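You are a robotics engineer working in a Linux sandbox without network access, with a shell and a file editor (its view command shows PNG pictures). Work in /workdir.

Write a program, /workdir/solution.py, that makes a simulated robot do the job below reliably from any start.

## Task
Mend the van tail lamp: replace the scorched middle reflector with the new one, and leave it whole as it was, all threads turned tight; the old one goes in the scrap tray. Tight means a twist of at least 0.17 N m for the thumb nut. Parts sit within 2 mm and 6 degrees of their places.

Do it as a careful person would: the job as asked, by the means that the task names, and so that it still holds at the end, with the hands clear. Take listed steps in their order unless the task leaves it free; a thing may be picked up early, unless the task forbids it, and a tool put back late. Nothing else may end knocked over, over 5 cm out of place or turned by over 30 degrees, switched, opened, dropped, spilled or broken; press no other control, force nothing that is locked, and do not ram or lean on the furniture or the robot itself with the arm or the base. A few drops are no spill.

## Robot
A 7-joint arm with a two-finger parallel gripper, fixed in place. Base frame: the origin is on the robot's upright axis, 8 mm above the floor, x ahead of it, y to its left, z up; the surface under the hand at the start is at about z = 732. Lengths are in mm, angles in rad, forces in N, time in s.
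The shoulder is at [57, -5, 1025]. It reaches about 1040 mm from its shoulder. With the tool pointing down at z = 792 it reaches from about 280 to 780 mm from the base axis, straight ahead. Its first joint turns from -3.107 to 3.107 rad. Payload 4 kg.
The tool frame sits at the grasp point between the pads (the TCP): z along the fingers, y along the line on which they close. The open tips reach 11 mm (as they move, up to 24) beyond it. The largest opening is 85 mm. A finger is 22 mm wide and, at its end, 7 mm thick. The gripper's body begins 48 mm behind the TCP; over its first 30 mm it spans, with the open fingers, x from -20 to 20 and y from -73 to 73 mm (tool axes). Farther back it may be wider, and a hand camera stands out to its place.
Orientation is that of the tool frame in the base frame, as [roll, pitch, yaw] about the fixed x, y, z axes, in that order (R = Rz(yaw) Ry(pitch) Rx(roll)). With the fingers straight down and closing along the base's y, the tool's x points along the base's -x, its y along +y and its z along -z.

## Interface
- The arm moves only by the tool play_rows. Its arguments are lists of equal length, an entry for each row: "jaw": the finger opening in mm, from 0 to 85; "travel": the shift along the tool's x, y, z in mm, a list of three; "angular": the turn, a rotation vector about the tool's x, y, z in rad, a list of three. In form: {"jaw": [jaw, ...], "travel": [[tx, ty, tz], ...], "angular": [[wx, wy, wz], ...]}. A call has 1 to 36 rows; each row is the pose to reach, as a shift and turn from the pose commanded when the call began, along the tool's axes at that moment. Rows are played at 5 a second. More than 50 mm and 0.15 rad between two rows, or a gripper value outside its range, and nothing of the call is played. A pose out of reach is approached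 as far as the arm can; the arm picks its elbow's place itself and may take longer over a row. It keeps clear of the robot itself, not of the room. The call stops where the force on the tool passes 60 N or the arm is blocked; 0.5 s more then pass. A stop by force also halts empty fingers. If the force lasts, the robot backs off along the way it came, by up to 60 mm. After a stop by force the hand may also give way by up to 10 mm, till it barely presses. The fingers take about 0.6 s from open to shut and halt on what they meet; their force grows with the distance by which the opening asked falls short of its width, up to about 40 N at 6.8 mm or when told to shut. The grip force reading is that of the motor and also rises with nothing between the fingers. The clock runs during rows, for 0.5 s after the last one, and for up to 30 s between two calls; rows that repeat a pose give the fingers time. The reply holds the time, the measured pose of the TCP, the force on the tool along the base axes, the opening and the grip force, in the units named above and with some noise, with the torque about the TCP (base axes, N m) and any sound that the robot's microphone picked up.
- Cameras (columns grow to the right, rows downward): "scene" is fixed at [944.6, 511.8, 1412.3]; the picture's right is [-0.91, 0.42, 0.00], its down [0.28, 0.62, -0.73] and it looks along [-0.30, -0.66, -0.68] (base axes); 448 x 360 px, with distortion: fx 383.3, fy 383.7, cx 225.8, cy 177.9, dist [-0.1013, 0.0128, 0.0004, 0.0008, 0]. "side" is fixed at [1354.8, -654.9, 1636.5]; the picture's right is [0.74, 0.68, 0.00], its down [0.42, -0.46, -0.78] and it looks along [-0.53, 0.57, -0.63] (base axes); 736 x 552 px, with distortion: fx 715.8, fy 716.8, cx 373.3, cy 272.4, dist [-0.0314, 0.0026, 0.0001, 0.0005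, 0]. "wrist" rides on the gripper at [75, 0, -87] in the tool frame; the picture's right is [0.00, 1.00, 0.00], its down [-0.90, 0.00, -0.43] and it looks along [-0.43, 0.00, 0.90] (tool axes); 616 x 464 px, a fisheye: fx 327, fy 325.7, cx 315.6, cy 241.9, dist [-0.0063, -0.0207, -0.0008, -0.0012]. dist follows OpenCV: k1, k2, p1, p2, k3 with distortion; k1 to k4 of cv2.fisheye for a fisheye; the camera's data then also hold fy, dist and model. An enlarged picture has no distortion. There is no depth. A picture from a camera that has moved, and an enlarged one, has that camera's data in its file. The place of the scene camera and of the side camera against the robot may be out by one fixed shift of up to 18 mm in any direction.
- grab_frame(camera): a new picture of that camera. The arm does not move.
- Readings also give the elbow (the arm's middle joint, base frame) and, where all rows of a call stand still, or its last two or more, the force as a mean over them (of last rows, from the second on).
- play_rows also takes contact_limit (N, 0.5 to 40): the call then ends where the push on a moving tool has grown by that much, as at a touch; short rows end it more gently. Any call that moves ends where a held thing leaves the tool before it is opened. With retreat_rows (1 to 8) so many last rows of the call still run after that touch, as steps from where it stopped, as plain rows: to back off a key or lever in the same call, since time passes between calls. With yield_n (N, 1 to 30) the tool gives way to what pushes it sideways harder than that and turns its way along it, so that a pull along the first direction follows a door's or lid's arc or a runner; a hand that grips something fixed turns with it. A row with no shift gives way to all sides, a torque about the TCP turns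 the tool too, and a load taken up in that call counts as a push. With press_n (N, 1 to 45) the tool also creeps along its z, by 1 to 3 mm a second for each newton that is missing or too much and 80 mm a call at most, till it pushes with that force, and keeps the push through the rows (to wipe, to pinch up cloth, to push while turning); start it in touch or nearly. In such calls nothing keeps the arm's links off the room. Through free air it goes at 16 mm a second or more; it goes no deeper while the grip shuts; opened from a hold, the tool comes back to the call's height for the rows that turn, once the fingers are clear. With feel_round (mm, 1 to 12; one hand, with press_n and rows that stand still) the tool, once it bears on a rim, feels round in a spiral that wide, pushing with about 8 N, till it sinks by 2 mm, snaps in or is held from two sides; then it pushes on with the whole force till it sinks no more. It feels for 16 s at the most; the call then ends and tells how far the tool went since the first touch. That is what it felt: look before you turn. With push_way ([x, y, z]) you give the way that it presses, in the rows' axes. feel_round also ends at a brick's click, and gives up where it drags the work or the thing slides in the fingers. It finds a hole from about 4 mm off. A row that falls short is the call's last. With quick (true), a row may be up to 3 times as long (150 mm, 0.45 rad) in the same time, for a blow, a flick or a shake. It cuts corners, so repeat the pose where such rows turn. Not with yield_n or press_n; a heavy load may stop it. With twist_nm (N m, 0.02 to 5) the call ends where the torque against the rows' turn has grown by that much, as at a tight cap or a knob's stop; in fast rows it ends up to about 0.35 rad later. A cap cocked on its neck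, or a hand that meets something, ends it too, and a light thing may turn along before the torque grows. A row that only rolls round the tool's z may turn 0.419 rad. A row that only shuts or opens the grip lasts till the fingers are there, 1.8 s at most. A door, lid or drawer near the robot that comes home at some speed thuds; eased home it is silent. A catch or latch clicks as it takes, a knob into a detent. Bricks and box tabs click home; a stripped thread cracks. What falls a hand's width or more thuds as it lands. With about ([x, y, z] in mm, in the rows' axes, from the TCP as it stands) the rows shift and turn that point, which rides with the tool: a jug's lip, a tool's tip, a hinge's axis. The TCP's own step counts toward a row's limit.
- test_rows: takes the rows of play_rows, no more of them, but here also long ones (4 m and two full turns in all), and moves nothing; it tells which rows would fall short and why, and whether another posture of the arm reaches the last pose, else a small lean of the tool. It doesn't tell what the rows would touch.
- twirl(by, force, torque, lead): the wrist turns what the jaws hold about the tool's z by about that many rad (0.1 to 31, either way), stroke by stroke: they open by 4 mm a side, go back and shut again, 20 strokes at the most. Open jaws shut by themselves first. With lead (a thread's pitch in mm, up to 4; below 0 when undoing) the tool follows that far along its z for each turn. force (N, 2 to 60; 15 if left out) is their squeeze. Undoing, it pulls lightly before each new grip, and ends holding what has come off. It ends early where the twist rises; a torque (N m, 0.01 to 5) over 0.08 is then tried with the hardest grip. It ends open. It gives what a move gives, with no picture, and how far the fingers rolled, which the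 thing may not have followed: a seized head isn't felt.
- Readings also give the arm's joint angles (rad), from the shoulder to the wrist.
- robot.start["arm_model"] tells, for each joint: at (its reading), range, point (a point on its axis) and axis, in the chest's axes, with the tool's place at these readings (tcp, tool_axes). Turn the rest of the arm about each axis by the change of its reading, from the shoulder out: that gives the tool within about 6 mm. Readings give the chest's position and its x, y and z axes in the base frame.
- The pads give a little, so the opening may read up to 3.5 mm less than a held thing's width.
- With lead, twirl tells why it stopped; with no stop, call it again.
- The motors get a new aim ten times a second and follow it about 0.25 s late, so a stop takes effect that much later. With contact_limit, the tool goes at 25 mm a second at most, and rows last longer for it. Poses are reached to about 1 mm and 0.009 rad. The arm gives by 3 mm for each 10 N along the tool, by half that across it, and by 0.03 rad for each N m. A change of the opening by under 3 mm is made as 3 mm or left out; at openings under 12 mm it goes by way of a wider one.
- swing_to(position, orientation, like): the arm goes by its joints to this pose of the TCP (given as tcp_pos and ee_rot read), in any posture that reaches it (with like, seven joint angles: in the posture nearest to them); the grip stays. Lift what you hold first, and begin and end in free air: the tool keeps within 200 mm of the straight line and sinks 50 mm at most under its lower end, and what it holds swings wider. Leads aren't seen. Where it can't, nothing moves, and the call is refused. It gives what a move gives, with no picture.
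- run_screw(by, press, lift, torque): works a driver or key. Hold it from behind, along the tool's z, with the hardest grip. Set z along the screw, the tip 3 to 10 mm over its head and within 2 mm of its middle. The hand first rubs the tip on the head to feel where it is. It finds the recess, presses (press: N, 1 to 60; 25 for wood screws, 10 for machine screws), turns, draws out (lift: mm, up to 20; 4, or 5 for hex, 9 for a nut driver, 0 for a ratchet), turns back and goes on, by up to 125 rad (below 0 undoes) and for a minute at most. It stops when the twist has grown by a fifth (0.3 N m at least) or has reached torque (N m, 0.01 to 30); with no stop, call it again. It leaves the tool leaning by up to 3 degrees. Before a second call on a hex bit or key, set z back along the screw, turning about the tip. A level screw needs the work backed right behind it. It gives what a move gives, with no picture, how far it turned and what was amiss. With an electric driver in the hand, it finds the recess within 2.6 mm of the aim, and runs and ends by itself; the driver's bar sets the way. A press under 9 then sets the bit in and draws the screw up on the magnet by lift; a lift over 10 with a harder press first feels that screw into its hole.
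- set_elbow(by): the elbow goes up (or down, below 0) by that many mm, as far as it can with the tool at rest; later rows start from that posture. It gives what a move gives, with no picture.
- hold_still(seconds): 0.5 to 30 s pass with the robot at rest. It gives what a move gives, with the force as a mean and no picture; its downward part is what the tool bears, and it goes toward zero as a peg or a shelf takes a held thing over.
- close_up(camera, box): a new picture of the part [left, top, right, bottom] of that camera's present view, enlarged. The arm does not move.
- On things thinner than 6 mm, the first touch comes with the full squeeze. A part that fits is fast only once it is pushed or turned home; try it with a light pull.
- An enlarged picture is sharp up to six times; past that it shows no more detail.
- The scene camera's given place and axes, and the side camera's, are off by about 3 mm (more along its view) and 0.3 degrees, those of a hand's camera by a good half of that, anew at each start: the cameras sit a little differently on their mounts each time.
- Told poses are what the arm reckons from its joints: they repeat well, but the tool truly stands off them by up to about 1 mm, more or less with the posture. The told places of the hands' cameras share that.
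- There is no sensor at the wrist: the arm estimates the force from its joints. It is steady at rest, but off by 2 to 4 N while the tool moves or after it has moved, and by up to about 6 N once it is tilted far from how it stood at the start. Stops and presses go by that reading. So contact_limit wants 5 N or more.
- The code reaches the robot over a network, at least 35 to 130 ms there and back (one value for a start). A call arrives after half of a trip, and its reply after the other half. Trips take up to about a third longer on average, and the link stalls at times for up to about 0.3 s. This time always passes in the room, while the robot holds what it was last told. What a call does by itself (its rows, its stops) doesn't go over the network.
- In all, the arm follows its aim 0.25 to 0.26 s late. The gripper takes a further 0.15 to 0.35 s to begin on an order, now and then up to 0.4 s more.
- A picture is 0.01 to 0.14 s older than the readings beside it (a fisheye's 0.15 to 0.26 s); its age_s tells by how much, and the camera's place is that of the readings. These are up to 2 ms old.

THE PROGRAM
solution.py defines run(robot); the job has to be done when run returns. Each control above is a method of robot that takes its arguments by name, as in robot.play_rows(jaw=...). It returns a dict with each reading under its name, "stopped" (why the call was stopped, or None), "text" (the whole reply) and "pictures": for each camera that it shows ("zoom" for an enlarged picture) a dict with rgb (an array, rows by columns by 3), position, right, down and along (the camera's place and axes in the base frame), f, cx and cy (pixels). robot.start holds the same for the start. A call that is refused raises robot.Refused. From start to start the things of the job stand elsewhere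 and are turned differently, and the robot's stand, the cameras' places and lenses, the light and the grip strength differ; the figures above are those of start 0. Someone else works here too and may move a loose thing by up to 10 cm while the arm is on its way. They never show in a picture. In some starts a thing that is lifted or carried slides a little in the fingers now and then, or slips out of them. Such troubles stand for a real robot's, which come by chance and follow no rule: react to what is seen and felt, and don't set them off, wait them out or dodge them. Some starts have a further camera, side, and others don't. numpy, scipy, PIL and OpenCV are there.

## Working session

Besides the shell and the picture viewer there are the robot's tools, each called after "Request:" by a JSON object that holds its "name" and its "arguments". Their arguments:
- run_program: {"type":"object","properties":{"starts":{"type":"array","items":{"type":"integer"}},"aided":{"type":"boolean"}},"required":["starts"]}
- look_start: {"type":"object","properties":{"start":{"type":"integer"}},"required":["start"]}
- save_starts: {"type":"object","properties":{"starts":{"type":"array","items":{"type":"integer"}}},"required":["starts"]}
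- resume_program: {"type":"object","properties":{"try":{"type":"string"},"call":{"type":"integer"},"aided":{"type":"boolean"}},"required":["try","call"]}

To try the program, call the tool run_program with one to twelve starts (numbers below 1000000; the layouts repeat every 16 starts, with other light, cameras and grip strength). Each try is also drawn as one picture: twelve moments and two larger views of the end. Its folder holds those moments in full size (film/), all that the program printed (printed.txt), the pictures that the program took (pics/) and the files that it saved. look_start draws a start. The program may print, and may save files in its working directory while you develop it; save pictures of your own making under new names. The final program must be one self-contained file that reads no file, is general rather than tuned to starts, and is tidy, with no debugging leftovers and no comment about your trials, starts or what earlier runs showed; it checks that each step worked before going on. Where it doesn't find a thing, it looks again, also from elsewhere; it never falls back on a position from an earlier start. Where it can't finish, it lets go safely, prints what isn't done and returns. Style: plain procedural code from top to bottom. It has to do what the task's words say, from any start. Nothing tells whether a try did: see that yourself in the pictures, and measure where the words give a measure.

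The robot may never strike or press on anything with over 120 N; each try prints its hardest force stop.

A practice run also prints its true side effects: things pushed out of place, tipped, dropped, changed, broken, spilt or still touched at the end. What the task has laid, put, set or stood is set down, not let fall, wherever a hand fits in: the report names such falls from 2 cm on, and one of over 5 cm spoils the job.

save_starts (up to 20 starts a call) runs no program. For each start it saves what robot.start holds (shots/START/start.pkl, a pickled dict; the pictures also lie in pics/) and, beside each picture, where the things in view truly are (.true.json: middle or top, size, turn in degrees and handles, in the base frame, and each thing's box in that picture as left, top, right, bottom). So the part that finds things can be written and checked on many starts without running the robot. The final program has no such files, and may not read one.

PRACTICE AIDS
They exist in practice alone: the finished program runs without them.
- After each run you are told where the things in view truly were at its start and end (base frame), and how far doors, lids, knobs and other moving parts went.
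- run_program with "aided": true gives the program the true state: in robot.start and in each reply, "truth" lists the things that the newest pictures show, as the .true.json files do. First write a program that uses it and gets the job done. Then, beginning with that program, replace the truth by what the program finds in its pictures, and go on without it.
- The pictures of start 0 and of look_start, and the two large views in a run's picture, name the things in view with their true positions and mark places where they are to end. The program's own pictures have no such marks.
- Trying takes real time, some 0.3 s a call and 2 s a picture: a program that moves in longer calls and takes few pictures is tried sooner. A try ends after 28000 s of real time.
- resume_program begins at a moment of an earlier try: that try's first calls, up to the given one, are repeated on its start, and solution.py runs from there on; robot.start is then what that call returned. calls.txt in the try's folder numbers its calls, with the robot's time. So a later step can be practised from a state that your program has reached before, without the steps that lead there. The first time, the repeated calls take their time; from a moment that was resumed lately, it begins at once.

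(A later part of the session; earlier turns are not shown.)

View /workdir/runs/052_start7014/film.png

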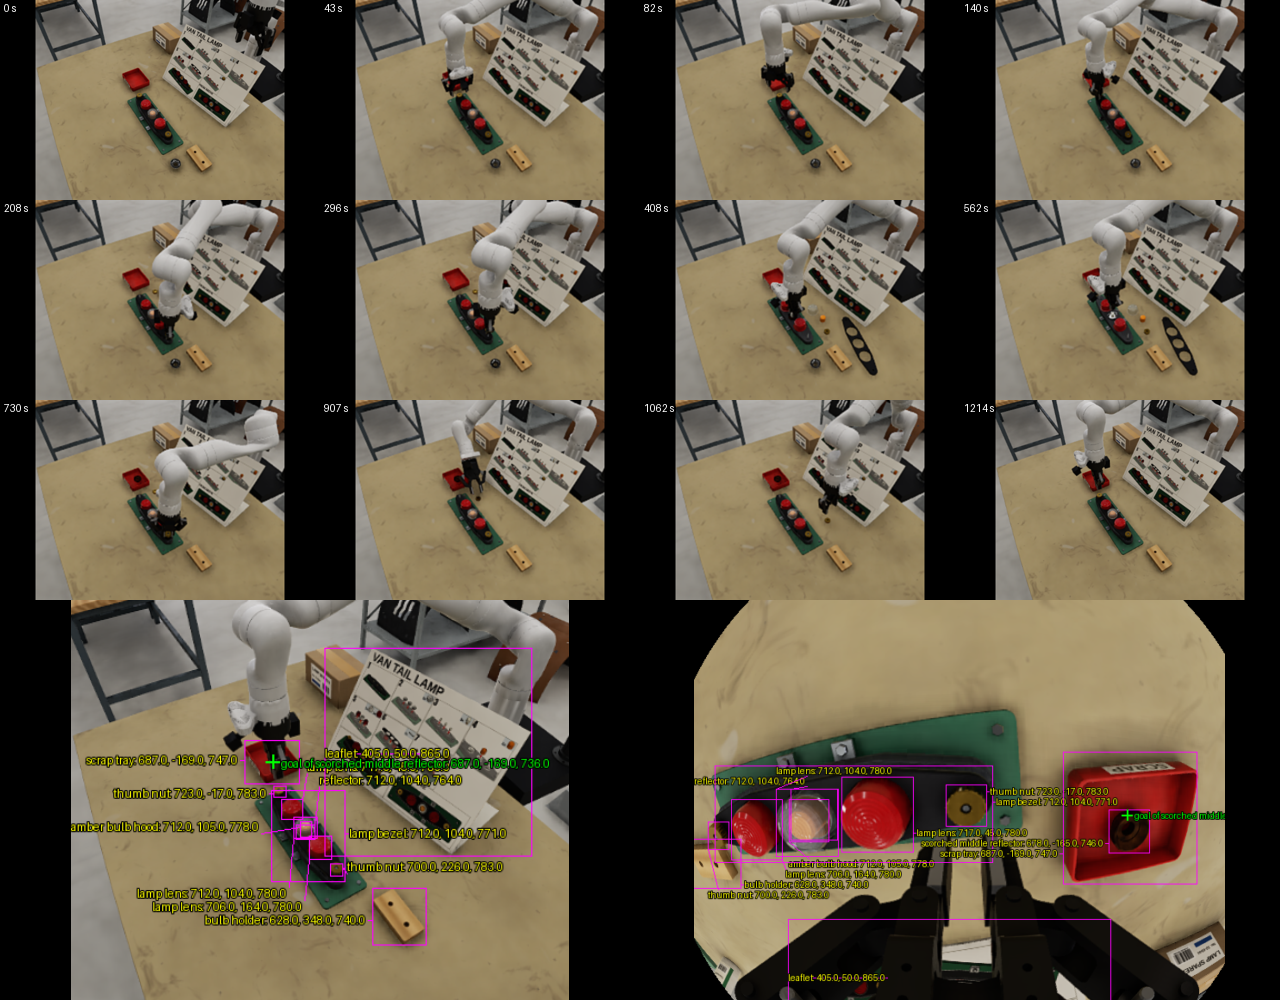

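Request:
{"name": "run_program", "arguments": {"starts": [7009,7010,7019,7022,7023,81233,81234,81243,81246,81247]}}

```text
start 7009: the program ran to its end; ended at 975 s after 470 calls; force stops 0; side effects: none; picture: runs/053_start7009/film.png
truly, at the start (base frame, mm): reflector middle [745.0, 143.0, 757.0], turned 178.0 degrees; amber bulb hood middle [706.0, -36.0, 793.0], turned 88.0 degrees; lamp lens middle [704.0, -96.0, 795.0], turned 88.0 degrees; lamp lens middle [706.0, -36.0, 795.0], turned 88.0 degrees; lamp lens middle [708.0, 24.0, 795.0], turned 88.0 degrees; lamp bezel middle [706.0, -36.0, 787.0], turned 88.0 degrees; thumb nut middle [701.0, -158.0, 798.0], turned 88.0 degrees; thumb nut middle [711.0, 86.0, 798.0], turned 88.0 degrees; scorched middle reflector middle [706.0, -36.0, 779.0], turned 88.0 degrees; lamp scrap top [646.0, -304.0, 751.0], turned 88.0 degrees; leaflet middle [403.0, -22.0, 880.0], turned 76.0 degrees; scrap tray middle [646.0, -304.0, 762.0], turned 88.0 degrees
truly, at the end (base frame, mm): reflector middle [706.0, -36.0, 779.0], turned 13.0 degrees; amber bulb hood middle [707.0, -36.0, 793.0], turned 88.0 degrees; lamp lens middle [704.0, -96.0, 795.0], turned 88.0 degrees; lamp lens middle [707.0, -36.0, 795.0], turned 88.0 degrees; lamp lens middle [708.0, 24.0, 795.0], turned 88.0 degrees; lamp bezel middle [706.0, -35.0, 787.0], turned 88.0 degrees; thumb nut middle [701.0, -158.0, 798.0], turned 109.0 degrees; thumb nut middle [711.0, 86.0, 798.0], turned 117.0 degrees; scorched middle reflector middle [637.0, -298.0, 761.0], turned 178.0 degrees; lamp scrap top [646.0, -304.0, 751.0], turned 88.0 degrees; bulb holder middle [655.0, 216.0, 755.0], turned 88.0 degrees; leaflet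 middle [403.0, -22.0, 880.0], turned 76.0 degrees; scrap tray middle [646.0, -304.0, 762.0], turned 88.0 degrees
The lamp is whole again, with its new reflector; the old one is in the scrap tray.

start 7010: the program ran to its end; ended at 1232 s after 615 calls; force stops 0; side effects: none; picture: runs/053_start7010/film.png
truly, at the start (base frame, mm): reflector middle [758.0, 216.0, 747.0], turned 169.0 degrees; amber bulb hood middle [724.0, -26.0, 783.0], turned 96.0 degrees; lamp lens middle [730.0, -86.0, 785.0], turned 96.0 degrees; lamp lens middle [724.0, -26.0, 785.0], turned 96.0 degrees; lamp lens middle [717.0, 33.0, 785.0], turned 96.0 degrees; lamp bezel middle [724.0, -27.0, 776.0], turned 96.0 degrees; thumb nut middle [736.0, -148.0, 788.0], turned 96.0 degrees; thumb nut middle [711.0, 95.0, 788.0], turned 96.0 degrees; scorched middle reflector middle [724.0, -26.0, 769.0], turned 96.0 degrees; lamp scrap top [702.0, -300.0, 740.0], turned 96.0 degrees; spray can middle [281.0, 460.0, 836.0], turned 96.0 degrees; bulb holder middle [638.0, 216.0, 744.0], turned 96.0 degrees; leaflet middle [396.0, -78.0, 869.0], turned 92.0 degrees
truly, at the end (base frame, mm): reflector middle [724.0, -26.0, 769.0], turned 67.0 degrees; amber bulb hood middle [724.0, -26.0, 783.0], turned 96.0 degrees; lamp lens middle [730.0, -87.0, 785.0], turned 96.0 degrees; lamp lens middle [725.0, -26.0, 785.0], turned 96.0 degrees; lamp lens middle [718.0, 33.0, 785.0], turned 96.0 degrees; lamp bezel middle [724.0, -27.0, 776.0], turned 96.0 degrees; thumb nut middle [736.0, -148.0, 788.0], turned -163.0 degrees; thumb nut middle [711.0, 95.0, 788.0], turned 114.0 degrees; scorched middle reflector middle [693.0, -295.0, 751.0], turned -174.0 degrees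; lamp scrap top [702.0, -300.0, 740.0], turned 96.0 degrees; scrap tray middle [702.0, -300.0, 751.0], turned 96.0 degrees; leaflet middle [396.0, -78.0, 869.0], turned 92.0 degrees; bulb holder middle [638.0, 216.0, 744.0], turned 96.0 degrees
The bezel has to be taken again: it slipped out of the fingers.
The second nut has to be taken again: it slipped out of the fingers.
The lamp is whole again, with its new reflector; the old one is in the scrap tray.

start 7019: the program ran to its end; ended at 991 s after 475 calls; force stops 0; side effects: none; picture: runs/053_start7019/film.png
truly, at the start (base frame, mm): reflector middle [299.0, -513.0, 741.0], turned -6.0 degrees; amber bulb hood middle [429.0, -499.0, 777.0], turned -129.0 degrees; lamp lens middle [467.0, -453.0, 779.0], turned -129.0 degrees; lamp lens middle [429.0, -499.0, 779.0], turned -129.0 degrees; lamp lens middle [390.0, -545.0, 779.0], turned -129.0 degrees; lamp bezel middle [429.0, -499.0, 770.0], turned -129.0 degrees; thumb nut middle [506.0, -405.0, 782.0], turned -129.0 degrees; thumb nut middle [351.0, -593.0, 782.0], turned -129.0 degrees; scorched middle reflector middle [429.0, -499.0, 763.0], turned -129.0 degrees; lamp scrap top [639.0, -322.0, 734.0], turned -129.0 degrees; bulb holder middle [316.0, -730.0, 738.0], turned -129.0 degrees
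truly, at the end (base frame, mm): reflector middle [429.0, -499.0, 763.0], turned -70.0 degrees; amber bulb hood middle [429.0, -500.0, 777.0], turned -129.0 degrees; lamp lens middle [467.0, -453.0, 779.0], turned -129.0 degrees; lamp lens middle [429.0, -500.0, 779.0], turned -129.0 degrees; lamp lens middle [390.0, -545.0, 779.0], turned -129.0 degrees; lamp bezel middle [429.0, -500.0, 770.0], turned -129.0 degrees; thumb nut middle [506.0, -405.0, 782.0], turned -114.0 degrees; thumb nut middle [351.0, -593.0, 782.0], turned -97.0 degrees; scorched middle reflector middle [631.0, -318.0, 745.0], turned -40.0 degrees; lamp scrap top [639.0, -322.0, 734.0], turned -129.0 degrees; scrap tray middle [639.0, -322.0, 745.0], turned -129.0 degrees; leaflet middle [635.0, -634.0, 863.0], turned -121.0 degrees; bulb holder middle [317.0, -729.0, 738.0], turned -129.0 degrees
The lamp is whole again, with its new reflector; the old one is in the scrap tray.

start 7022: the program ran to its end; ended at 931 s after 455 calls; force stops 0; side effects: none; picture: runs/053_start7022/film.png
truly, at the start (base frame, mm): reflector middle [544.0, -253.0, 741.0], turned -9.0 degrees; amber bulb hood middle [671.0, -136.0, 777.0], turned -91.0 degrees; lamp lens middle [672.0, -76.0, 779.0], turned -91.0 degrees; lamp lens middle [671.0, -136.0, 779.0], turned -91.0 degrees; lamp lens middle [670.0, -196.0, 779.0], turned -91.0 degrees; lamp bezel middle [671.0, -136.0, 770.0], turned -91.0 degrees; thumb nut middle [672.0, -14.0, 782.0], turned -91.0 degrees; thumb nut middle [670.0, -258.0, 782.0], turned -91.0 degrees; scorched middle reflector middle [671.0, -136.0, 763.0], turned -91.0 degrees; lamp scrap top [724.0, 133.0, 735.0], turned -91.0 degrees; scrap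 tray middle [724.0, 133.0, 746.0], turned -91.0 degrees
truly, at the end (base frame, mm): reflector middle [671.0, -136.0, 763.0], turned -42.0 degrees; amber bulb hood middle [672.0, -136.0, 777.0], turned -76.0 degrees; lamp lens middle [672.0, -76.0, 779.0], turned -91.0 degrees; lamp lens middle [671.0, -137.0, 779.0], turned -90.0 degrees; lamp lens middle [670.0, -196.0, 779.0], turned -91.0 degrees; lamp bezel middle [671.0, -136.0, 770.0], turned -91.0 degrees; thumb nut middle [672.0, -14.0, 782.0], turned -77.0 degrees; thumb nut middle [670.0, -258.0, 782.0], turned -60.0 degrees; scorched middle reflector middle [714.0, 131.0, 745.0], turned -1.0 degrees; lamp scrap top [724.0, 133.0, 735.0], turned -91.0 degrees; scrap tray middle [724.0, 133.0, 746.0], turned -91.0 degrees; leaflet middle [970.0, -116.0, 863.0], turned -78.0 degrees; bulb holder middle [729.0, -387.0, 739.0], turned -91.0 degrees
The lamp is whole again, with its new reflector; the old one is in the scrap tray.

start 7023: the program ran to its end; ended at 985 s after 472 calls; force stops 0; side effects: none; picture: runs/053_start7023/film.png
truly, at the start (base frame, mm): reflector middle [59.0, -546.0, 746.0], turned 139.0 degrees; amber bulb hood middle [353.0, -560.0, 782.0], turned -138.0 degrees; lamp lens middle [397.0, -520.0, 784.0], turned -138.0 degrees; lamp lens middle [353.0, -560.0, 784.0], turned -138.0 degrees; lamp lens middle [309.0, -601.0, 784.0], turned -138.0 degrees; lamp bezel middle [353.0, -560.0, 775.0], turned -138.0 degrees; thumb nut middle [443.0, -478.0, 787.0], turned -138.0 degrees; thumb nut middle [263.0, -643.0, 787.0], turned -138.0 degrees; scorched middle reflector middle [353.0, -560.0, 768.0], turned -138.0 degrees; lamp scrap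 top [586.0, -415.0, 739.0], turned -138.0 degrees; scrap tray middle [586.0, -415.0, 750.0], turned -138.0 degrees
truly, at the end (base frame, mm): reflector middle [353.0, -561.0, 768.0], turned 121.0 degrees; amber bulb hood middle [353.0, -560.0, 782.0], turned -138.0 degrees; lamp lens middle [397.0, -520.0, 784.0], turned -138.0 degrees; lamp lens middle [353.0, -561.0, 784.0], turned -137.0 degrees; lamp lens middle [309.0, -601.0, 784.0], turned -138.0 degrees; lamp bezel middle [353.0, -560.0, 775.0], turned -138.0 degrees; thumb nut middle [443.0, -478.0, 787.0], turned -126.0 degrees; thumb nut middle [263.0, -643.0, 787.0], turned -96.0 degrees; scorched middle reflector middle [579.0, -409.0, 750.0], turned -47.0 degrees; lamp scrap top [586.0, -415.0, 739.0], turned -138.0 degrees; scrap tray middle [586.0, -415.0, 750.0], turned -138.0 degrees; leaflet middle [589.0, -757.0, 868.0], turned -124.0 degrees; bulb holder middle [209.0, -773.0, 743.0], turned -138.0 degrees
The lamp is whole again, with its new reflector; the old one is in the scrap tray.

start 81233: the program ran to its end; ended at 1052 s after 487 calls; force stops 0; side effects: none; picture: runs/053_start81233/film.png
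truly, at the start (base frame, mm): reflector middle [745.0, 143.0, 740.0], turned 178.0 degrees; amber bulb hood middle [706.0, -36.0, 777.0], turned 88.0 degrees; lamp lens middle [704.0, -96.0, 779.0], turned 88.0 degrees; lamp lens middle [706.0, -36.0, 779.0], turned 88.0 degrees; lamp lens middle [708.0, 24.0, 779.0], turned 88.0 degrees; lamp bezel middle [706.0, -36.0, 770.0], turned 88.0 degrees; thumb nut middle [701.0, -158.0, 781.0], turned 88.0 degrees; thumb nut middle [711.0, 86.0, 781.0], turned 88.0 degrees; scorched middle reflector middle [706.0, -36.0, 762.0], turned 88.0 degrees; lamp scrap top [646.0, -304.0, 734.0], turned 88.0 degrees; leaflet middle [403.0, -22.0, 863.0], turned 76.0 degrees; scrap tray middle [646.0, -304.0, 745.0], turned 88.0 degrees
truly, at the end (base frame, mm): reflector middle [706.0, -36.0, 762.0], turned 14.0 degrees; amber bulb hood middle [706.0, -35.0, 777.0], turned 88.0 degrees; lamp lens middle [704.0, -96.0, 779.0], turned 88.0 degrees; lamp lens middle [707.0, -36.0, 779.0], turned 88.0 degrees; lamp lens middle [708.0, 24.0, 779.0], turned 88.0 degrees; lamp bezel middle [706.0, -36.0, 770.0], turned 88.0 degrees; thumb nut middle [701.0, -158.0, 781.0], turned -50.0 degrees; thumb nut middle [711.0, 86.0, 781.0], turned 112.0 degrees; scorched middle reflector middle [636.0, -299.0, 744.0], turned 178.0 degrees; lamp scrap top [646.0, -304.0, 734.0], turned 88.0 degrees; bulb holder middle [655.0, 216.0, 738.0], turned 87.0 degrees; leaflet middle [403.0, -22.0, 863.0], turned 76.0 degrees; scrap tray middle [646.0, -304.0, 745.0], turned 88.0 degrees
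The lamp is whole again, with its new reflector; the old one is in the scrap tray.

start 81234: the program ran to its end; ended at 1152 s after 598 calls; force stops 0; side effects: none; picture: runs/053_start81234/film.png
truly, at the start (base frame, mm): reflector middle [758.0, 216.0, 759.0], turned 169.0 degrees; amber bulb hood middle [724.0, -27.0, 795.0], turned 96.0 degrees; lamp lens middle [730.0, -86.0, 797.0], turned 96.0 degrees; lamp lens middle [724.0, -27.0, 797.0], turned 96.0 degrees; lamp lens middle [717.0, 33.0, 797.0], turned 96.0 degrees; lamp bezel middle [724.0, -27.0, 788.0], turned 96.0 degrees; thumb nut middle [736.0, -148.0, 800.0], turned 96.0 degrees; thumb nut middle [711.0, 95.0, 800.0], turned 96.0 degrees; scorched middle reflector middle [724.0, -27.0, 781.0], turned 96.0 degrees; lamp scrap top [702.0, -300.0, 752.0], turned 96.0 degrees; leaflet middle [396.0, -78.0, 881.0], turned 92.0 degrees; bulb holder middle [638.0, 216.0, 756.0], turned 96.0 degrees
truly, at the end (base frame, mm): reflector middle [724.0, -27.0, 781.0], turned 68.0 degrees; amber bulb hood middle [724.0, -28.0, 795.0], turned 93.0 degrees; lamp lens middle [730.0, -86.0, 797.0], turned 96.0 degrees; lamp lens middle [724.0, -27.0, 797.0], turned 96.0 degrees; lamp lens middle [717.0, 33.0, 797.0], turned 96.0 degrees; lamp bezel middle [724.0, -26.0, 788.0], turned 96.0 degrees; thumb nut middle [736.0, -148.0, 800.0], turned 151.0 degrees; thumb nut middle [711.0, 95.0, 800.0], turned 122.0 degrees; scorched middle reflector middle [694.0, -297.0, 763.0], turned -163.0 degrees; lamp scrap top [702.0, -301.0, 752.0], turned 96.0 degrees; scrap tray middle [702.0, -301.0, 763.0], turned 96.0 degrees; leaflet middle [396.0, -78.0, 881.0], turned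 92.0 degrees; bulb holder middle [638.0, 215.0, 756.0], turned 96.0 degrees
The second nut has to be taken again: it slipped out of the fingers.
The lamp is whole again, with its new reflector; the old one is in the scrap tray.

start 81243: the program ran to its end; ended at 975 s after 474 calls; force stops 0; side effects: none; picture: runs/053_start81243/film.png
truly, at the start (base frame, mm): reflector middle [299.0, -513.0, 755.0], turned -6.0 degrees; amber bulb hood middle [429.0, -499.0, 791.0], turned -129.0 degrees; lamp lens middle [467.0, -453.0, 793.0], turned -129.0 degrees; lamp lens middle [429.0, -499.0, 793.0], turned -129.0 degrees; lamp lens middle [390.0, -545.0, 793.0], turned -129.0 degrees; lamp bezel middle [429.0, -499.0, 784.0], turned -129.0 degrees; thumb nut middle [506.0, -405.0, 796.0], turned -129.0 degrees; thumb nut middle [351.0, -593.0, 796.0], turned -129.0 degrees; scorched middle reflector middle [429.0, -499.0, 777.0], turned -129.0 degrees; lamp scrap top [639.0, -322.0, 749.0], turned -129.0 degrees; scrap tray middle [639.0, -322.0, 760.0], turned -129.0 degrees
truly, at the end (base frame, mm): reflector middle [429.0, -499.0, 777.0], turned -70.0 degrees; amber bulb hood middle [429.0, -499.0, 791.0], turned -130.0 degrees; lamp lens middle [466.0, -452.0, 793.0], turned -129.0 degrees; lamp lens middle [429.0, -500.0, 793.0], turned -130.0 degrees; lamp lens middle [390.0, -545.0, 793.0], turned -129.0 degrees; lamp bezel middle [429.0, -499.0, 784.0], turned -130.0 degrees; thumb nut middle [506.0, -405.0, 796.0], turned -113.0 degrees; thumb nut middle [351.0, -593.0, 796.0], turned -178.0 degrees; scorched middle reflector middle [630.0, -318.0, 759.0], turned -39.0 degrees; lamp scrap top [639.0, -322.0,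 749.0], turned -129.0 degrees; scrap tray middle [639.0, -322.0, 760.0], turned -129.0 degrees; leaflet middle [635.0, -634.0, 877.0], turned -121.0 degrees; bulb holder middle [317.0, -730.0, 753.0], turned -129.0 degrees
The lamp is whole again, with its new reflector; the old one is in the scrap tray.

start 81246: the program ran to its end; ended at 1214 s after 556 calls; force stops 0; side effects: none; picture: runs/053_start81246/film.png
truly, at the start (base frame, mm): reflector middle [544.0, -253.0, 743.0], turned -9.0 degrees; amber bulb hood middle [671.0, -136.0, 779.0], turned -91.0 degrees; lamp lens middle [672.0, -76.0, 781.0], turned -91.0 degrees; lamp lens middle [671.0, -136.0, 781.0], turned -91.0 degrees; lamp lens middle [670.0, -196.0, 781.0], turned -91.0 degrees; lamp bezel middle [671.0, -136.0, 772.0], turned -91.0 degrees; thumb nut middle [672.0, -14.0, 784.0], turned -91.0 degrees; thumb nut middle [670.0, -258.0, 784.0], turned -91.0 degrees; scorched middle reflector middle [671.0, -136.0, 765.0], turned -91.0 degrees; lamp scrap top [724.0, 133.0, 737.0], turned -91.0 degrees
truly, at the end (base frame, mm): reflector middle [671.0, -136.0, 765.0], turned -72.0 degrees; amber bulb hood middle [671.0, -136.0, 779.0], turned -106.0 degrees; lamp lens middle [672.0, -76.0, 781.0], turned -91.0 degrees; lamp lens middle [671.0, -137.0, 781.0], turned -91.0 degrees; lamp lens middle [670.0, -196.0, 781.0], turned -91.0 degrees; lamp bezel middle [672.0, -137.0, 772.0], turned -91.0 degrees; thumb nut middle [672.0, -14.0, 784.0], turned -78.0 degrees; thumb nut middle [670.0, -258.0, 784.0], turned 177.0 degrees; scorched middle reflector middle [715.0, 132.0, 747.0], turned -1.0 degrees; lamp scrap top [724.0, 133.0, 737.0], turned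 -91.0 degrees; scrap tray middle [724.0, 133.0, 748.0], turned -91.0 degrees; leaflet middle [970.0, -116.0, 865.0], turned -78.0 degrees; bulb holder middle [729.0, -387.0, 741.0], turned -91.0 degrees
The first nut has to be taken again: it slipped out of the fingers.
The lamp is whole again, with its new reflector; the old one is in the scrap tray.

start 81247: the program ran to its end; ended at 1171 s after 532 calls; force stops 0; side effects: none; picture: runs/053_start81247/film.png
truly, at the start (base frame, mm): reflector middle [59.0, -546.0, 741.0], turned 139.0 degrees; amber bulb hood middle [353.0, -560.0, 778.0], turned -138.0 degrees; lamp lens middle [397.0, -520.0, 780.0], turned -138.0 degrees; lamp lens middle [353.0, -560.0, 780.0], turned -138.0 degrees; lamp lens middle [309.0, -601.0, 780.0], turned -138.0 degrees; lamp bezel middle [353.0, -560.0, 771.0], turned -138.0 degrees; thumb nut middle [443.0, -478.0, 782.0], turned -138.0 degrees; thumb nut middle [263.0, -643.0, 782.0], turned -138.0 degrees; scorched middle reflector middle [353.0, -560.0, 763.0], turned -138.0 degrees; lamp scrap top [586.0, -415.0, 735.0], turned -138.0 degrees
truly, at the end (base frame, mm): reflector middle [353.0, -561.0, 763.0], turned 121.0 degrees; amber bulb hood middle [353.0, -560.0, 778.0], turned -138.0 degrees; lamp lens middle [397.0, -520.0, 780.0], turned -138.0 degrees; lamp lens middle [353.0, -561.0, 780.0], turned -137.0 degrees; lamp lens middle [309.0, -601.0, 780.0], turned -138.0 degrees; lamp bezel middle [353.0, -561.0, 771.0], turned -137.0 degrees; thumb nut middle [443.0, -478.0, 782.0], turned -123.0 degrees; thumb nut middle [263.0, -643.0, 782.0], turned -90.0 degrees; scorched middle reflector middle [579.0, -409.0,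 745.0], turned -47.0 degrees; lamp scrap top [586.0, -415.0, 735.0], turned -138.0 degrees; scrap tray middle [586.0, -415.0, 746.0], turned -138.0 degrees; leaflet middle [589.0, -757.0, 864.0], turned -124.0 degrees; bulb holder middle [209.0, -773.0, 739.0], turned -137.0 degrees
The first nut has to be taken again: it slipped out of the fingers.
The lamp is whole again, with its new reflector; the old one is in the scrap tray.
```

```bash
cd /workdir && ls; ls runs/053_start7010 runs/053_start7010/film; ls runs/053_start7010/pics | head -150 | tr '\n' ' '; echo; for d in runs/053_*; do echo "== $d"; cat $d/printed.txt; done; ls *.md notes* 2>/dev/null
```

```text
bl.sh
build.sh
dev
lg.sh
lg2.sh
mkres.py
mont.py
pics
rb.sh
rl.sh
runs
seg.sh
shots
sl.sh
solution.py
src
start0
tab.py
runs/053_start7010:
calls.txt
film
film.png
pics
printed.txt
solution.py

runs/053_start7010/film:
00_0s.png
01_43s.png
02_83s.png
03_125s.png
04_194s.png
05_278s.png
06_430s.png
07_594s.png
08_780s.png
09_912s.png
10_1067s.png
11_1232s.png
000_scene.json 000_scene.png 000_side.json 000_side.png 000_wrist.json 000_wrist.png 001_wrist.json 001_wrist.png 006_wrist.json 006_wrist.png 008_zoom.json 008_zoom.png 015_zoom.json 015_zoom.png 018_zoom.json 018_zoom.png 020_zoom.json 020_zoom.png 023_zoom.json 023_zoom.png 026_zoom.json 026_zoom.png 031_wrist.json 031_wrist.png 033_wrist.json 033_wrist.png 036_wrist.json 036_wrist.png 038_wrist.json 038_wrist.png 041_wrist.json 041_wrist.png 043_wrist.json 043_wrist.png 046_wrist.json 046_wrist.png 051_wrist.json 051_wrist.png 102_zoom.json 102_zoom.png 110_wrist.json 110_wrist.png 157_zoom.json 157_zoom.png 165_wrist.json 165_wrist.png 174_wrist.json 174_wrist.png 183_wrist.json 183_wrist.png 185_wrist.json 185_wrist.png 187_wrist.json 187_wrist.png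 189_wrist.json 189_wrist.png 191_wrist.json 191_wrist.png 193_wrist.json 193_wrist.png 196_wrist.json 196_wrist.png 201_zoom.json 201_zoom.png 202_zoom.json 202_zoom.png 205_wrist.json 205_wrist.png 208_zoom.json 208_zoom.png 217_zoom.json 217_zoom.png 224_wrist.json 224_wrist.png 228_zoom.json 228_zoom.png 236_zoom.json 236_zoom.png 245_zoom.json 245_zoom.png 249_zoom.json 249_zoom.png 261_zoom.json 261_zoom.png 270_zoom.json 270_zoom.png 277_zoom.json 277_zoom.png 281_wrist.json 281_wrist.png 285_zoom.json 285_zoom.png 293_zoom.json 293_zoom.png 299_zoom.json 299_zoom.png 305_zoom.json 305_zoom.png 308_wrist.json 308_wrist.png 311_zoom.json 311_zoom.png 319_zoom.json 319_zoom.png 326_zoom.json 326_zoom.png 334_zoom.json 334_zoom.png 340_zoom.json 340_zoom.png 345_zoom.json 345_zoom.png 349_zoom.json 349_zoom.png 357_zoom.json 357_zoom.png 380_zoom.json 380_zoom.png 388_zoom.json 388_zoom.png 394_zoom.json 394_zoom.png 398_zoom.json 398_zoom.png 406_zoom.json 406_zoom.png 412_zoom.json 412_zoom.png 416_zoom.json 416_zoom.png 417_zoom.json 417_zoom.png 427_zoom.json 427_zoom.png 437_zoom.json 437_zoom.png 446_zoom.json 446_zoom.png 513_zoom.json 513_zoom.png 524_zoom.json 524_zoom.png 526_zoom.json 526_zoom.png 528_zoom.json 528_zoom.png 530_zoom.json 530_zoom.png 564_zoom.json 564_zoom.png 
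== runs/053_start7009
The lamp is whole again, with its new reflector; the old one is in the scrap tray.
== runs/053_start7010
The bezel has to be taken again: it slipped out of the fingers.
The second nut has to be taken again: it slipped out of the fingers.
The lamp is whole again, with its new reflector; the old one is in the scrap tray.
== runs/053_start7019
The lamp is whole again, with its new reflector; the old one is in the scrap tray.
== runs/053_start7022
The lamp is whole again, with its new reflector; the old one is in the scrap tray.
== runs/053_start7023
The lamp is whole again, with its new reflector; the old one is in the scrap tray.
== runs/053_start81233
The lamp is whole again, with its new reflector; the old one is in the scrap tray.
== runs/053_start81234
The second nut has to be taken again: it slipped out of the fingers.
The lamp is whole again, with its new reflector; the old one is in the scrap tray.
== runs/053_start81243
The lamp is whole again, with its new reflector; the old one is in the scrap tray.
== runs/053_start81246
The first nut has to be taken again: it slipped out of the fingers.
The lamp is whole again, with its new reflector; the old one is in the scrap tray.
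== runs/053_start81247
The first nut has to be taken again: it slipped out of the fingers.
The lamp is whole again, with its new reflector; the old one is in the scrap tray.
```

View /workdir/runs/053_start7010/film.png

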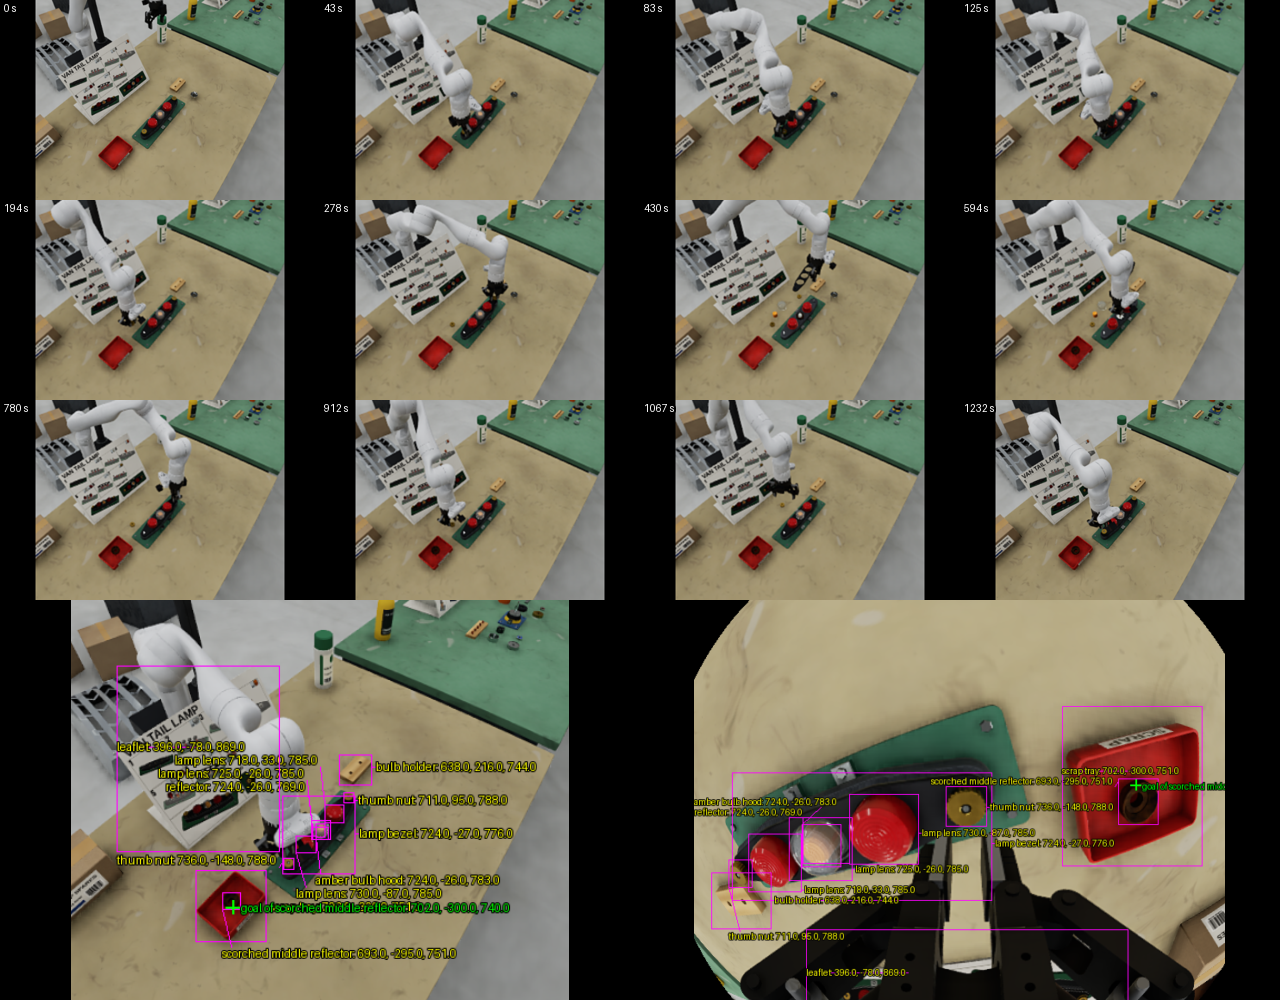

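```bash
cd /workdir && sed -n 1,140p solution.py
```

```text
"""Mend the van tail lamp: exchange the scorched middle reflector.

Lengths are in mm, angles in rad, forces in N. The place of a part is the
middle of its underside. A heading is the way in which the hand's camera looks.
"""
from itertools import product

import cv2
import numpy as np
from scipy import ndimage
from scipy.optimize import least_squares
from scipy.spatial.transform import Rotation

UP = np.array([0.0, 0.0, 1.0])

# The robot.
SHOULDER = np.array([60.0, 0.0, 1025.0])
HAND_LENGTH = 310.0
WRIST_REACH = 724.0
USUAL_BENCH = 740.0
TRAVEL_HEIGHT = 108.0
LOOKOUT_HEIGHT = 310.0
HAND_DISCS = [(0, 0, 62), (0, -45, 32), (0, 45, 32), (-80, 0, 35)]
HAND_BALLS = [(0, -52, -45, 24), (0, 52, -45, 24), (78, 0, -95, 28),
              (0, 0, -95, 45), (0, 0, -170, 55), (0, 0, -240, 55), (0, 0, -310, 70)]
PITCH_RANGE = np.array([-0.66, 0.91])

# Colours, as ranges of log green, log red/green and log blue/green against the bench's.
BARE = [(-0.55, 0.35), (-0.05, 0.06), (-0.11, 0.11)]
DARK = [(-9, -0.5), (-9, 9), (-9, 9)]
SHADE = [(-9, -1.2), (-9, 9), (-9, 9)]
BLACK = [(-9, -0.8), (-0.4, 0.2), (0.1, 9)]
JET = [(-9, -1.2), (-0.4, 0.2), (-0.1, 9)]
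GREY = [(-9, 9), (-0.3, 0.1), (0.1, 9)]
PALE = [(-0.9, 9), (-0.3, 0.1), (0.1, 9)]
YELLOW = [(-9, 9), (-0.1, 0.8), (-9, -0.45)]
AMBER = [(-0.9, 9), (0.05, 1), (-9, -0.4)]
BROWN = [(-9, -0.9), (0.1, 1.3), (-9, 0.3)]
WOOD = [(-0.45, 0.6), (0.02, 0.35), (-0.45, 0.03)]

# Width and jaw are the finger openings on and round a part, tips is the height of the
# finger tips on it, seat its height in the lamp and entry how deep it slides into that.
# Rings are its round edges as (radius, height), and fit is how well they have to match a
# picture. Probes are its colours as (radius, height, colour), discs its outline as (along,
# across, radius). The profile runs as (radius, height) from its underside round to its top.
NUT = dict(
    width=24, jaw=33, tips=2.5, top=14, seat=44, entry=8, fit=0.3, discs=[(0, 0, 12)],
    rings=[(11.68, 14), (3.8, 14), (3.4, 13.5), (12.07, 13.5)], probes=[(7.5, 14, YELLOW)],
    colours=[YELLOW], profile=[(3.3, 0), (7.3, 0), (12, 4), (12, 14), (3.5, 14)])
BEZEL = dict(
    width=58, jaw=74, tips=1.5, top=9, seat=35, entry=30, fit=0.3,
    discs=[(u, 0, 31 if abs(u) < 80 else 20) for u in range(-120, 121, 30)],
    rings=[(24.1, 9), (24.1, 0)], probes=[(27, 9, BLACK)], colours=[JET])
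BEZEL_BY_BAR = dict(BEZEL, width=17, jaw=38, discs=[(v, u, r) for u, v, r in BEZEL["discs"]])
BEZEL_BY_RIM = dict(BEZEL, width=7, jaw=24)
LENS = dict(
    width=46, jaw=62, tips=10, top=33, seat=32, entry=11, fit=0.24, discs=[(0, 0, 27)],
    rings=[(21.55, 28.6), (26.6, 3), (23.45, 3), (20.4, 24.2), (18.05, 31)],
    probes=[(10, 31, GREY)], colours=[PALE],
    profile=[(21.5, 0), (26.6, 0), (26.6, 3), (23.4, 3), (21.5, 28.6), (18, 31)])
HOOD = dict(
    width=24, jaw=36, tips=12, top=27, seat=33, entry=10, fit=0.33, discs=[(0, 0, 13)],
    rings=[(10, 26.8), (12.3, 23.4)], probes=[(1, 27, AMBER)],
    colours=[AMBER], profile=[(10.3, 0), (12.2, 0), (12.2, 23.5), (10, 27)])
BULB = dict(
    width=17, jaw=26, tips=18.5, top=31, seat=25.5, entry=10, fit=0.33, discs=[(0, 0, 9)],
    rings=[(6.45, 31), (8.35, 27.5)], probes=[(3, 31, GREY)],
    colours=[PALE, YELLOW], profile=[(4.5, 0), (4.5, 9), (8.35, 13), (8.35, 27.5), (6.45, 31)])
BULB_NECK = [(4.4, 10.9), (5.45, 10.9), (8.45, 14.9)]
REFLECTOR = dict(
    width=39, jaw=54, tips=11.5, top=20, seat=22, entry=14, fit=0.28, discs=[(0, 0, 20)],
    rings=[(18.4, 20), (19.05, 20), (19.85, 18.8), (12.85, 12.4), (7.45, 11.2)],
    probes=[(15, 15, GREY)], colours=[GREY],
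    profile=[(7.4, 0), (14, 0), (18, 10), (19.9, 19), (18.4, 20), (12.85, 12.4), (7.45, 11.2)])
SCORCHED = dict(REFLECTOR, probes=[(15, 15, BROWN)], colours=[BROWN])
SOCKET = dict(
    top=36, fit=0.3, discs=[(0, 0, 8)], rings=[(4.6, 34), (7, 34), (6.4, 35.2), (5.15, 35.2)])
HOLE = dict(
    top=16, seat=7, fit=0.3, rings=[(5, 16)], probes=[(2, 16, DARK), (12, 16, WOOD)])
HOLDER = dict(top=16, discs=[(u, v, 19) for u in (-37, -12, 12, 37) for v in (-12, 12)])
TRAY = dict(top=30, discs=[(u, v, 27) for u in (-42, -14, 14, 42) for v in (-27, 0, 27)])
PLATE = dict(top=10, discs=[(u, v, 27) for u in range(-135, 136, 30) for v in (-25, 25)])
HOUSING = dict(top=32, discs=[(u, v, radius + 4) for u, v, radius in BEZEL["discs"]])
FITTINGS = dict(top=65, discs=[(-122, 0, 3), (-60, 0, 24), (60, 0, 24), (122, 0, 3)])

STUD_DISTANCE = 122.0
LENS_DISTANCE = 60.0
HOLE_DISTANCE = 50.0
THREAD_PITCH = 1.0
THREAD_LENGTH = 6.0
STROKE = 4.8
TIGHT = (0.3, 0.25, 0.21)

arm = {}
world = {}
things = {}


class Trouble(Exception):
    """A step that can't be finished."""


class Lost(Exception):
    """The part is not, or no longer, properly in the fingers."""


# ---------------------------------------------------------------- geometry

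def wrap(angle):
    return (angle + np.pi) % (2 * np.pi) - np.pi


def way(angle):
    return np.stack([np.cos(angle), np.sin(angle), np.zeros(np.shape(angle))], -1)


def angle_of(vector):
    return np.arctan2(vector[..., 1], vector[..., 0])


def flat(vector):
    return np.asarray(vector, float) * [1, 1, 0]


def length(vector):
    return np.linalg.norm(vector, axis=-1)


def unit(vector):
    return vector / (length(vector)[..., None] + 1e-9)


def turn(vector):
    return Rotation.from_rotvec(vector).as_matrix()


def turn_vector(matrix):
    return Rotation.from_matrix(matrix).as_rotvec()
```

```bash
cd /workdir; echo ----; sed -n 168,215p runs/053_start7010/calls.txt | cut -c1-220; echo; grep -n -i -E "thud|crack|click|sound" runs/053_*/calls.txt runs/052_*/calls.txt | cut -c1-200 | head -20; cat mont.py
```

```text
----
168 378.9 s play_rows
169 380.9 s play_rows
170 381.0 s grab_frame
171 382.6 s play_rows
172 383.8 s play_rows
173 383.9 s close_up
174 384.8 s play_rows
175 386.6 s play_rows
176 388.3 s play_rows
177 390.1 s play_rows
178 391.1 s play_rows
179 392.9 s play_rows
180 395.1 s play_rows
181 395.2 s close_up
182 397.6 s play_rows
183 400.3 s play_rows
184 401.5 s play_rows
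185 402.7 s play_rows
186 404.3 s play_rows
187 405.5 s play_rows
188 405.6 s grab_frame
189 407.2 s play_rows
190 408.4 s play_rows
191 408.6 s close_up
192 409.9 s play_rows
193 411.7 s play_rows
194 412.9 s play_rows
195 414.7 s play_rows
196 415.6 s play_rows
197 417.2 s play_rows
198 419.2 s play_rows
199 419.3 s close_up
200 420.6 s play_rows
201 423.4 s play_rows
202 424.6 s play_rows
203 425.8 s play_rows
204 427.0 s play_rows
205 430.2 s play_rows
206 431.6 s play_rows
207 431.7 s close_up
208 432.7 s play_rows
209 434.9 s play_rows
210 436.1 s play_rows
211 436.2 s close_up
212 437.6 s play_rows
213 439.4 s play_rows
214 441.7 s play_rows
215 442.9 s play_rows

import sys
from PIL import Image, ImageDraw
# mont.py out cols width files...
out,cols,W=sys.argv[1],int(sys.argv[2]),int(sys.argv[3]); fs=sys.argv[4:]
ims=[Image.open(f).convert('RGB') for f in fs]
ims=[i.resize((W,int(i.size[1]*W/i.size[0])),Image.LANCZOS) for i in ims]
H=max(i.size[1] for i in ims); rows=(len(ims)+cols-1)//cols
m=Image.new('RGB',(W*cols,H*rows))
for k,i in enumerate(ims):
    ImageDraw.Draw(i).text((3,3),'/'.join(x for x in fs[k].split('/')[-3:] if x!='pics')[:-4],fill=(0,255,255))
    m.paste(i,((k%cols)*W,(k//cols)*H))
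m.save(out)
```

```bash
cd /workdir && python - <<'E'
from PIL import Image, ImageDraw
d='runs/053_start7010/pics/'
names=['174_wrist','183_wrist','185_wrist','187_wrist','193_wrist','196_wrist','201_zoom','202_zoom','205_wrist','412_zoom','416_zoom','427_zoom']
W,H=420,320
m=Image.new('RGB',(W*4,H*3))
for i,n in enumerate(names):
    im=Image.open(d+n+'.png').convert('RGB'); im.thumbnail((W,H))
    ImageDraw.Draw(im).text((4,4),n,fill=(255,255,0))
    m.paste(im,((i%4)*W,(i//4)*H))
m.save('/tmp/m7010.png')
E
```

```text
(no output)
```

View /tmp/m7010.png

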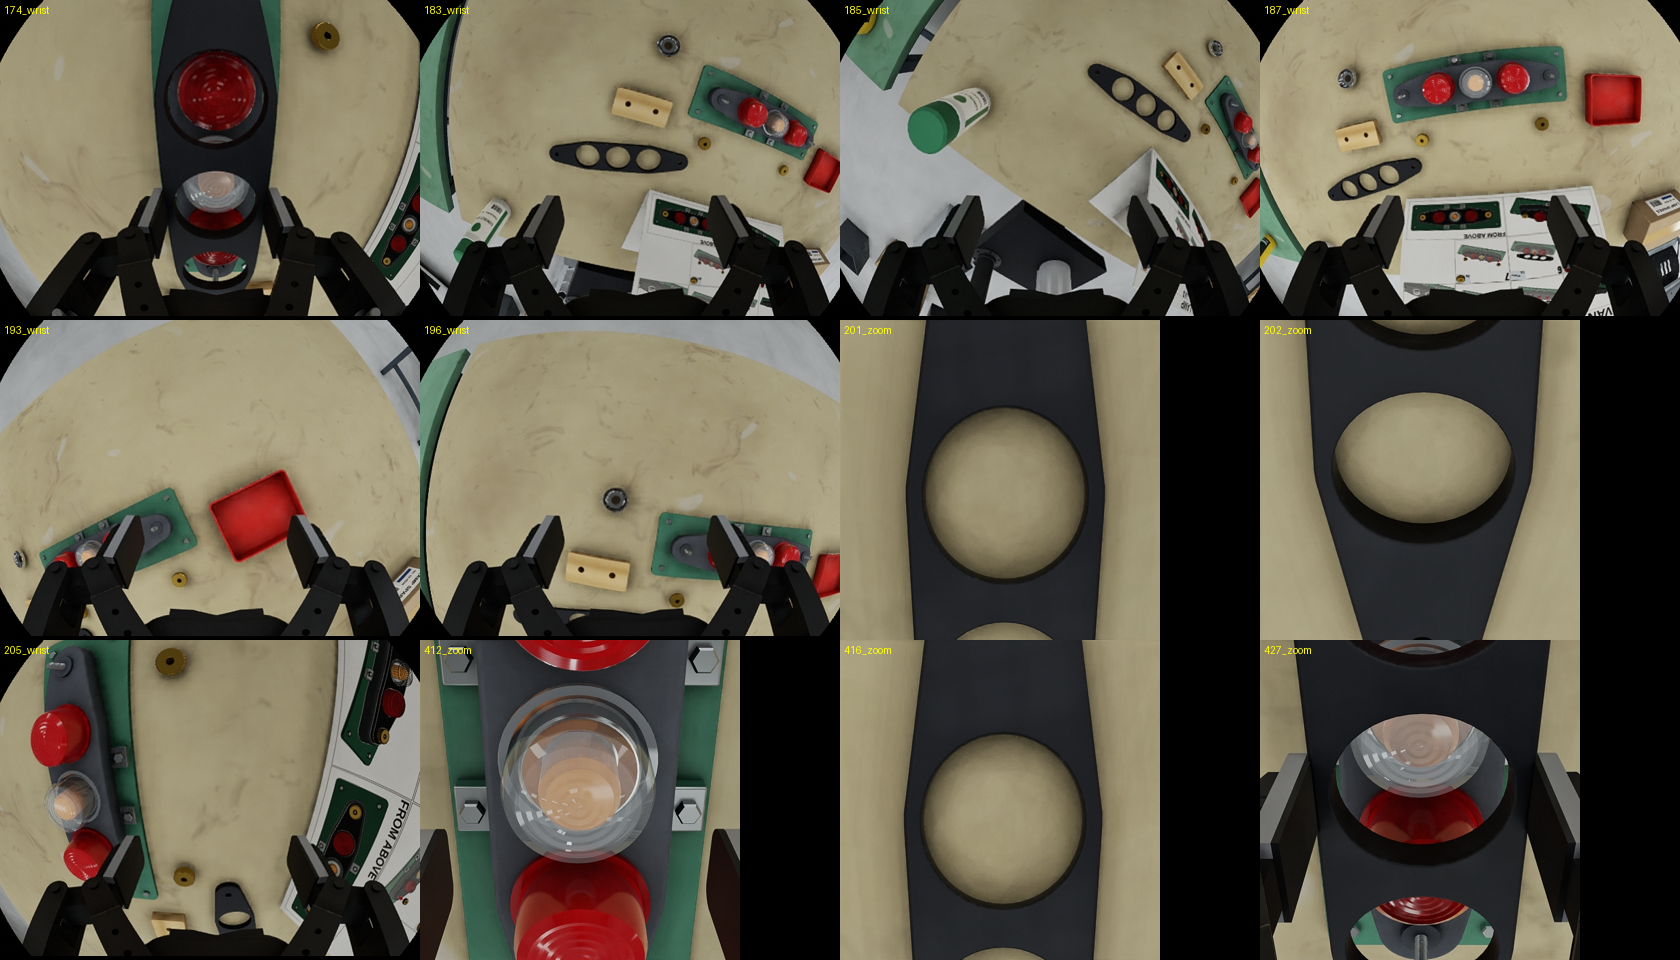

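```bash
cd /workdir && ls runs/053_start7022/pics | grep zoom.png | tr '\n' ' '; fs=$(ls runs/053_start7022/pics/*zoom.png | sed -n '10,33p'); python mont.py /tmp/m7022.png 8 230 $fs
```

```text
008_zoom.png 015_zoom.png 018_zoom.png 020_zoom.png 023_zoom.png 026_zoom.png 102_zoom.png 157_zoom.png 177_zoom.png 187_zoom.png 196_zoom.png 207_zoom.png 216_zoom.png 224_zoom.png 228_zoom.png 240_zoom.png 248_zoom.png 255_zoom.png 262_zoom.png 272_zoom.png 278_zoom.png 282_zoom.png 291_zoom.png 297_zoom.png 301_zoom.png 306_zoom.png 314_zoom.png 336_zoom.png 344_zoom.png 351_zoom.png 354_zoom.png 362_zoom.png 368_zoom.png 372_zoom.png 373_zoom.png 381_zoom.png 390_zoom.png 399_zoom.png 449_zoom.png 458_zoom.png 
```

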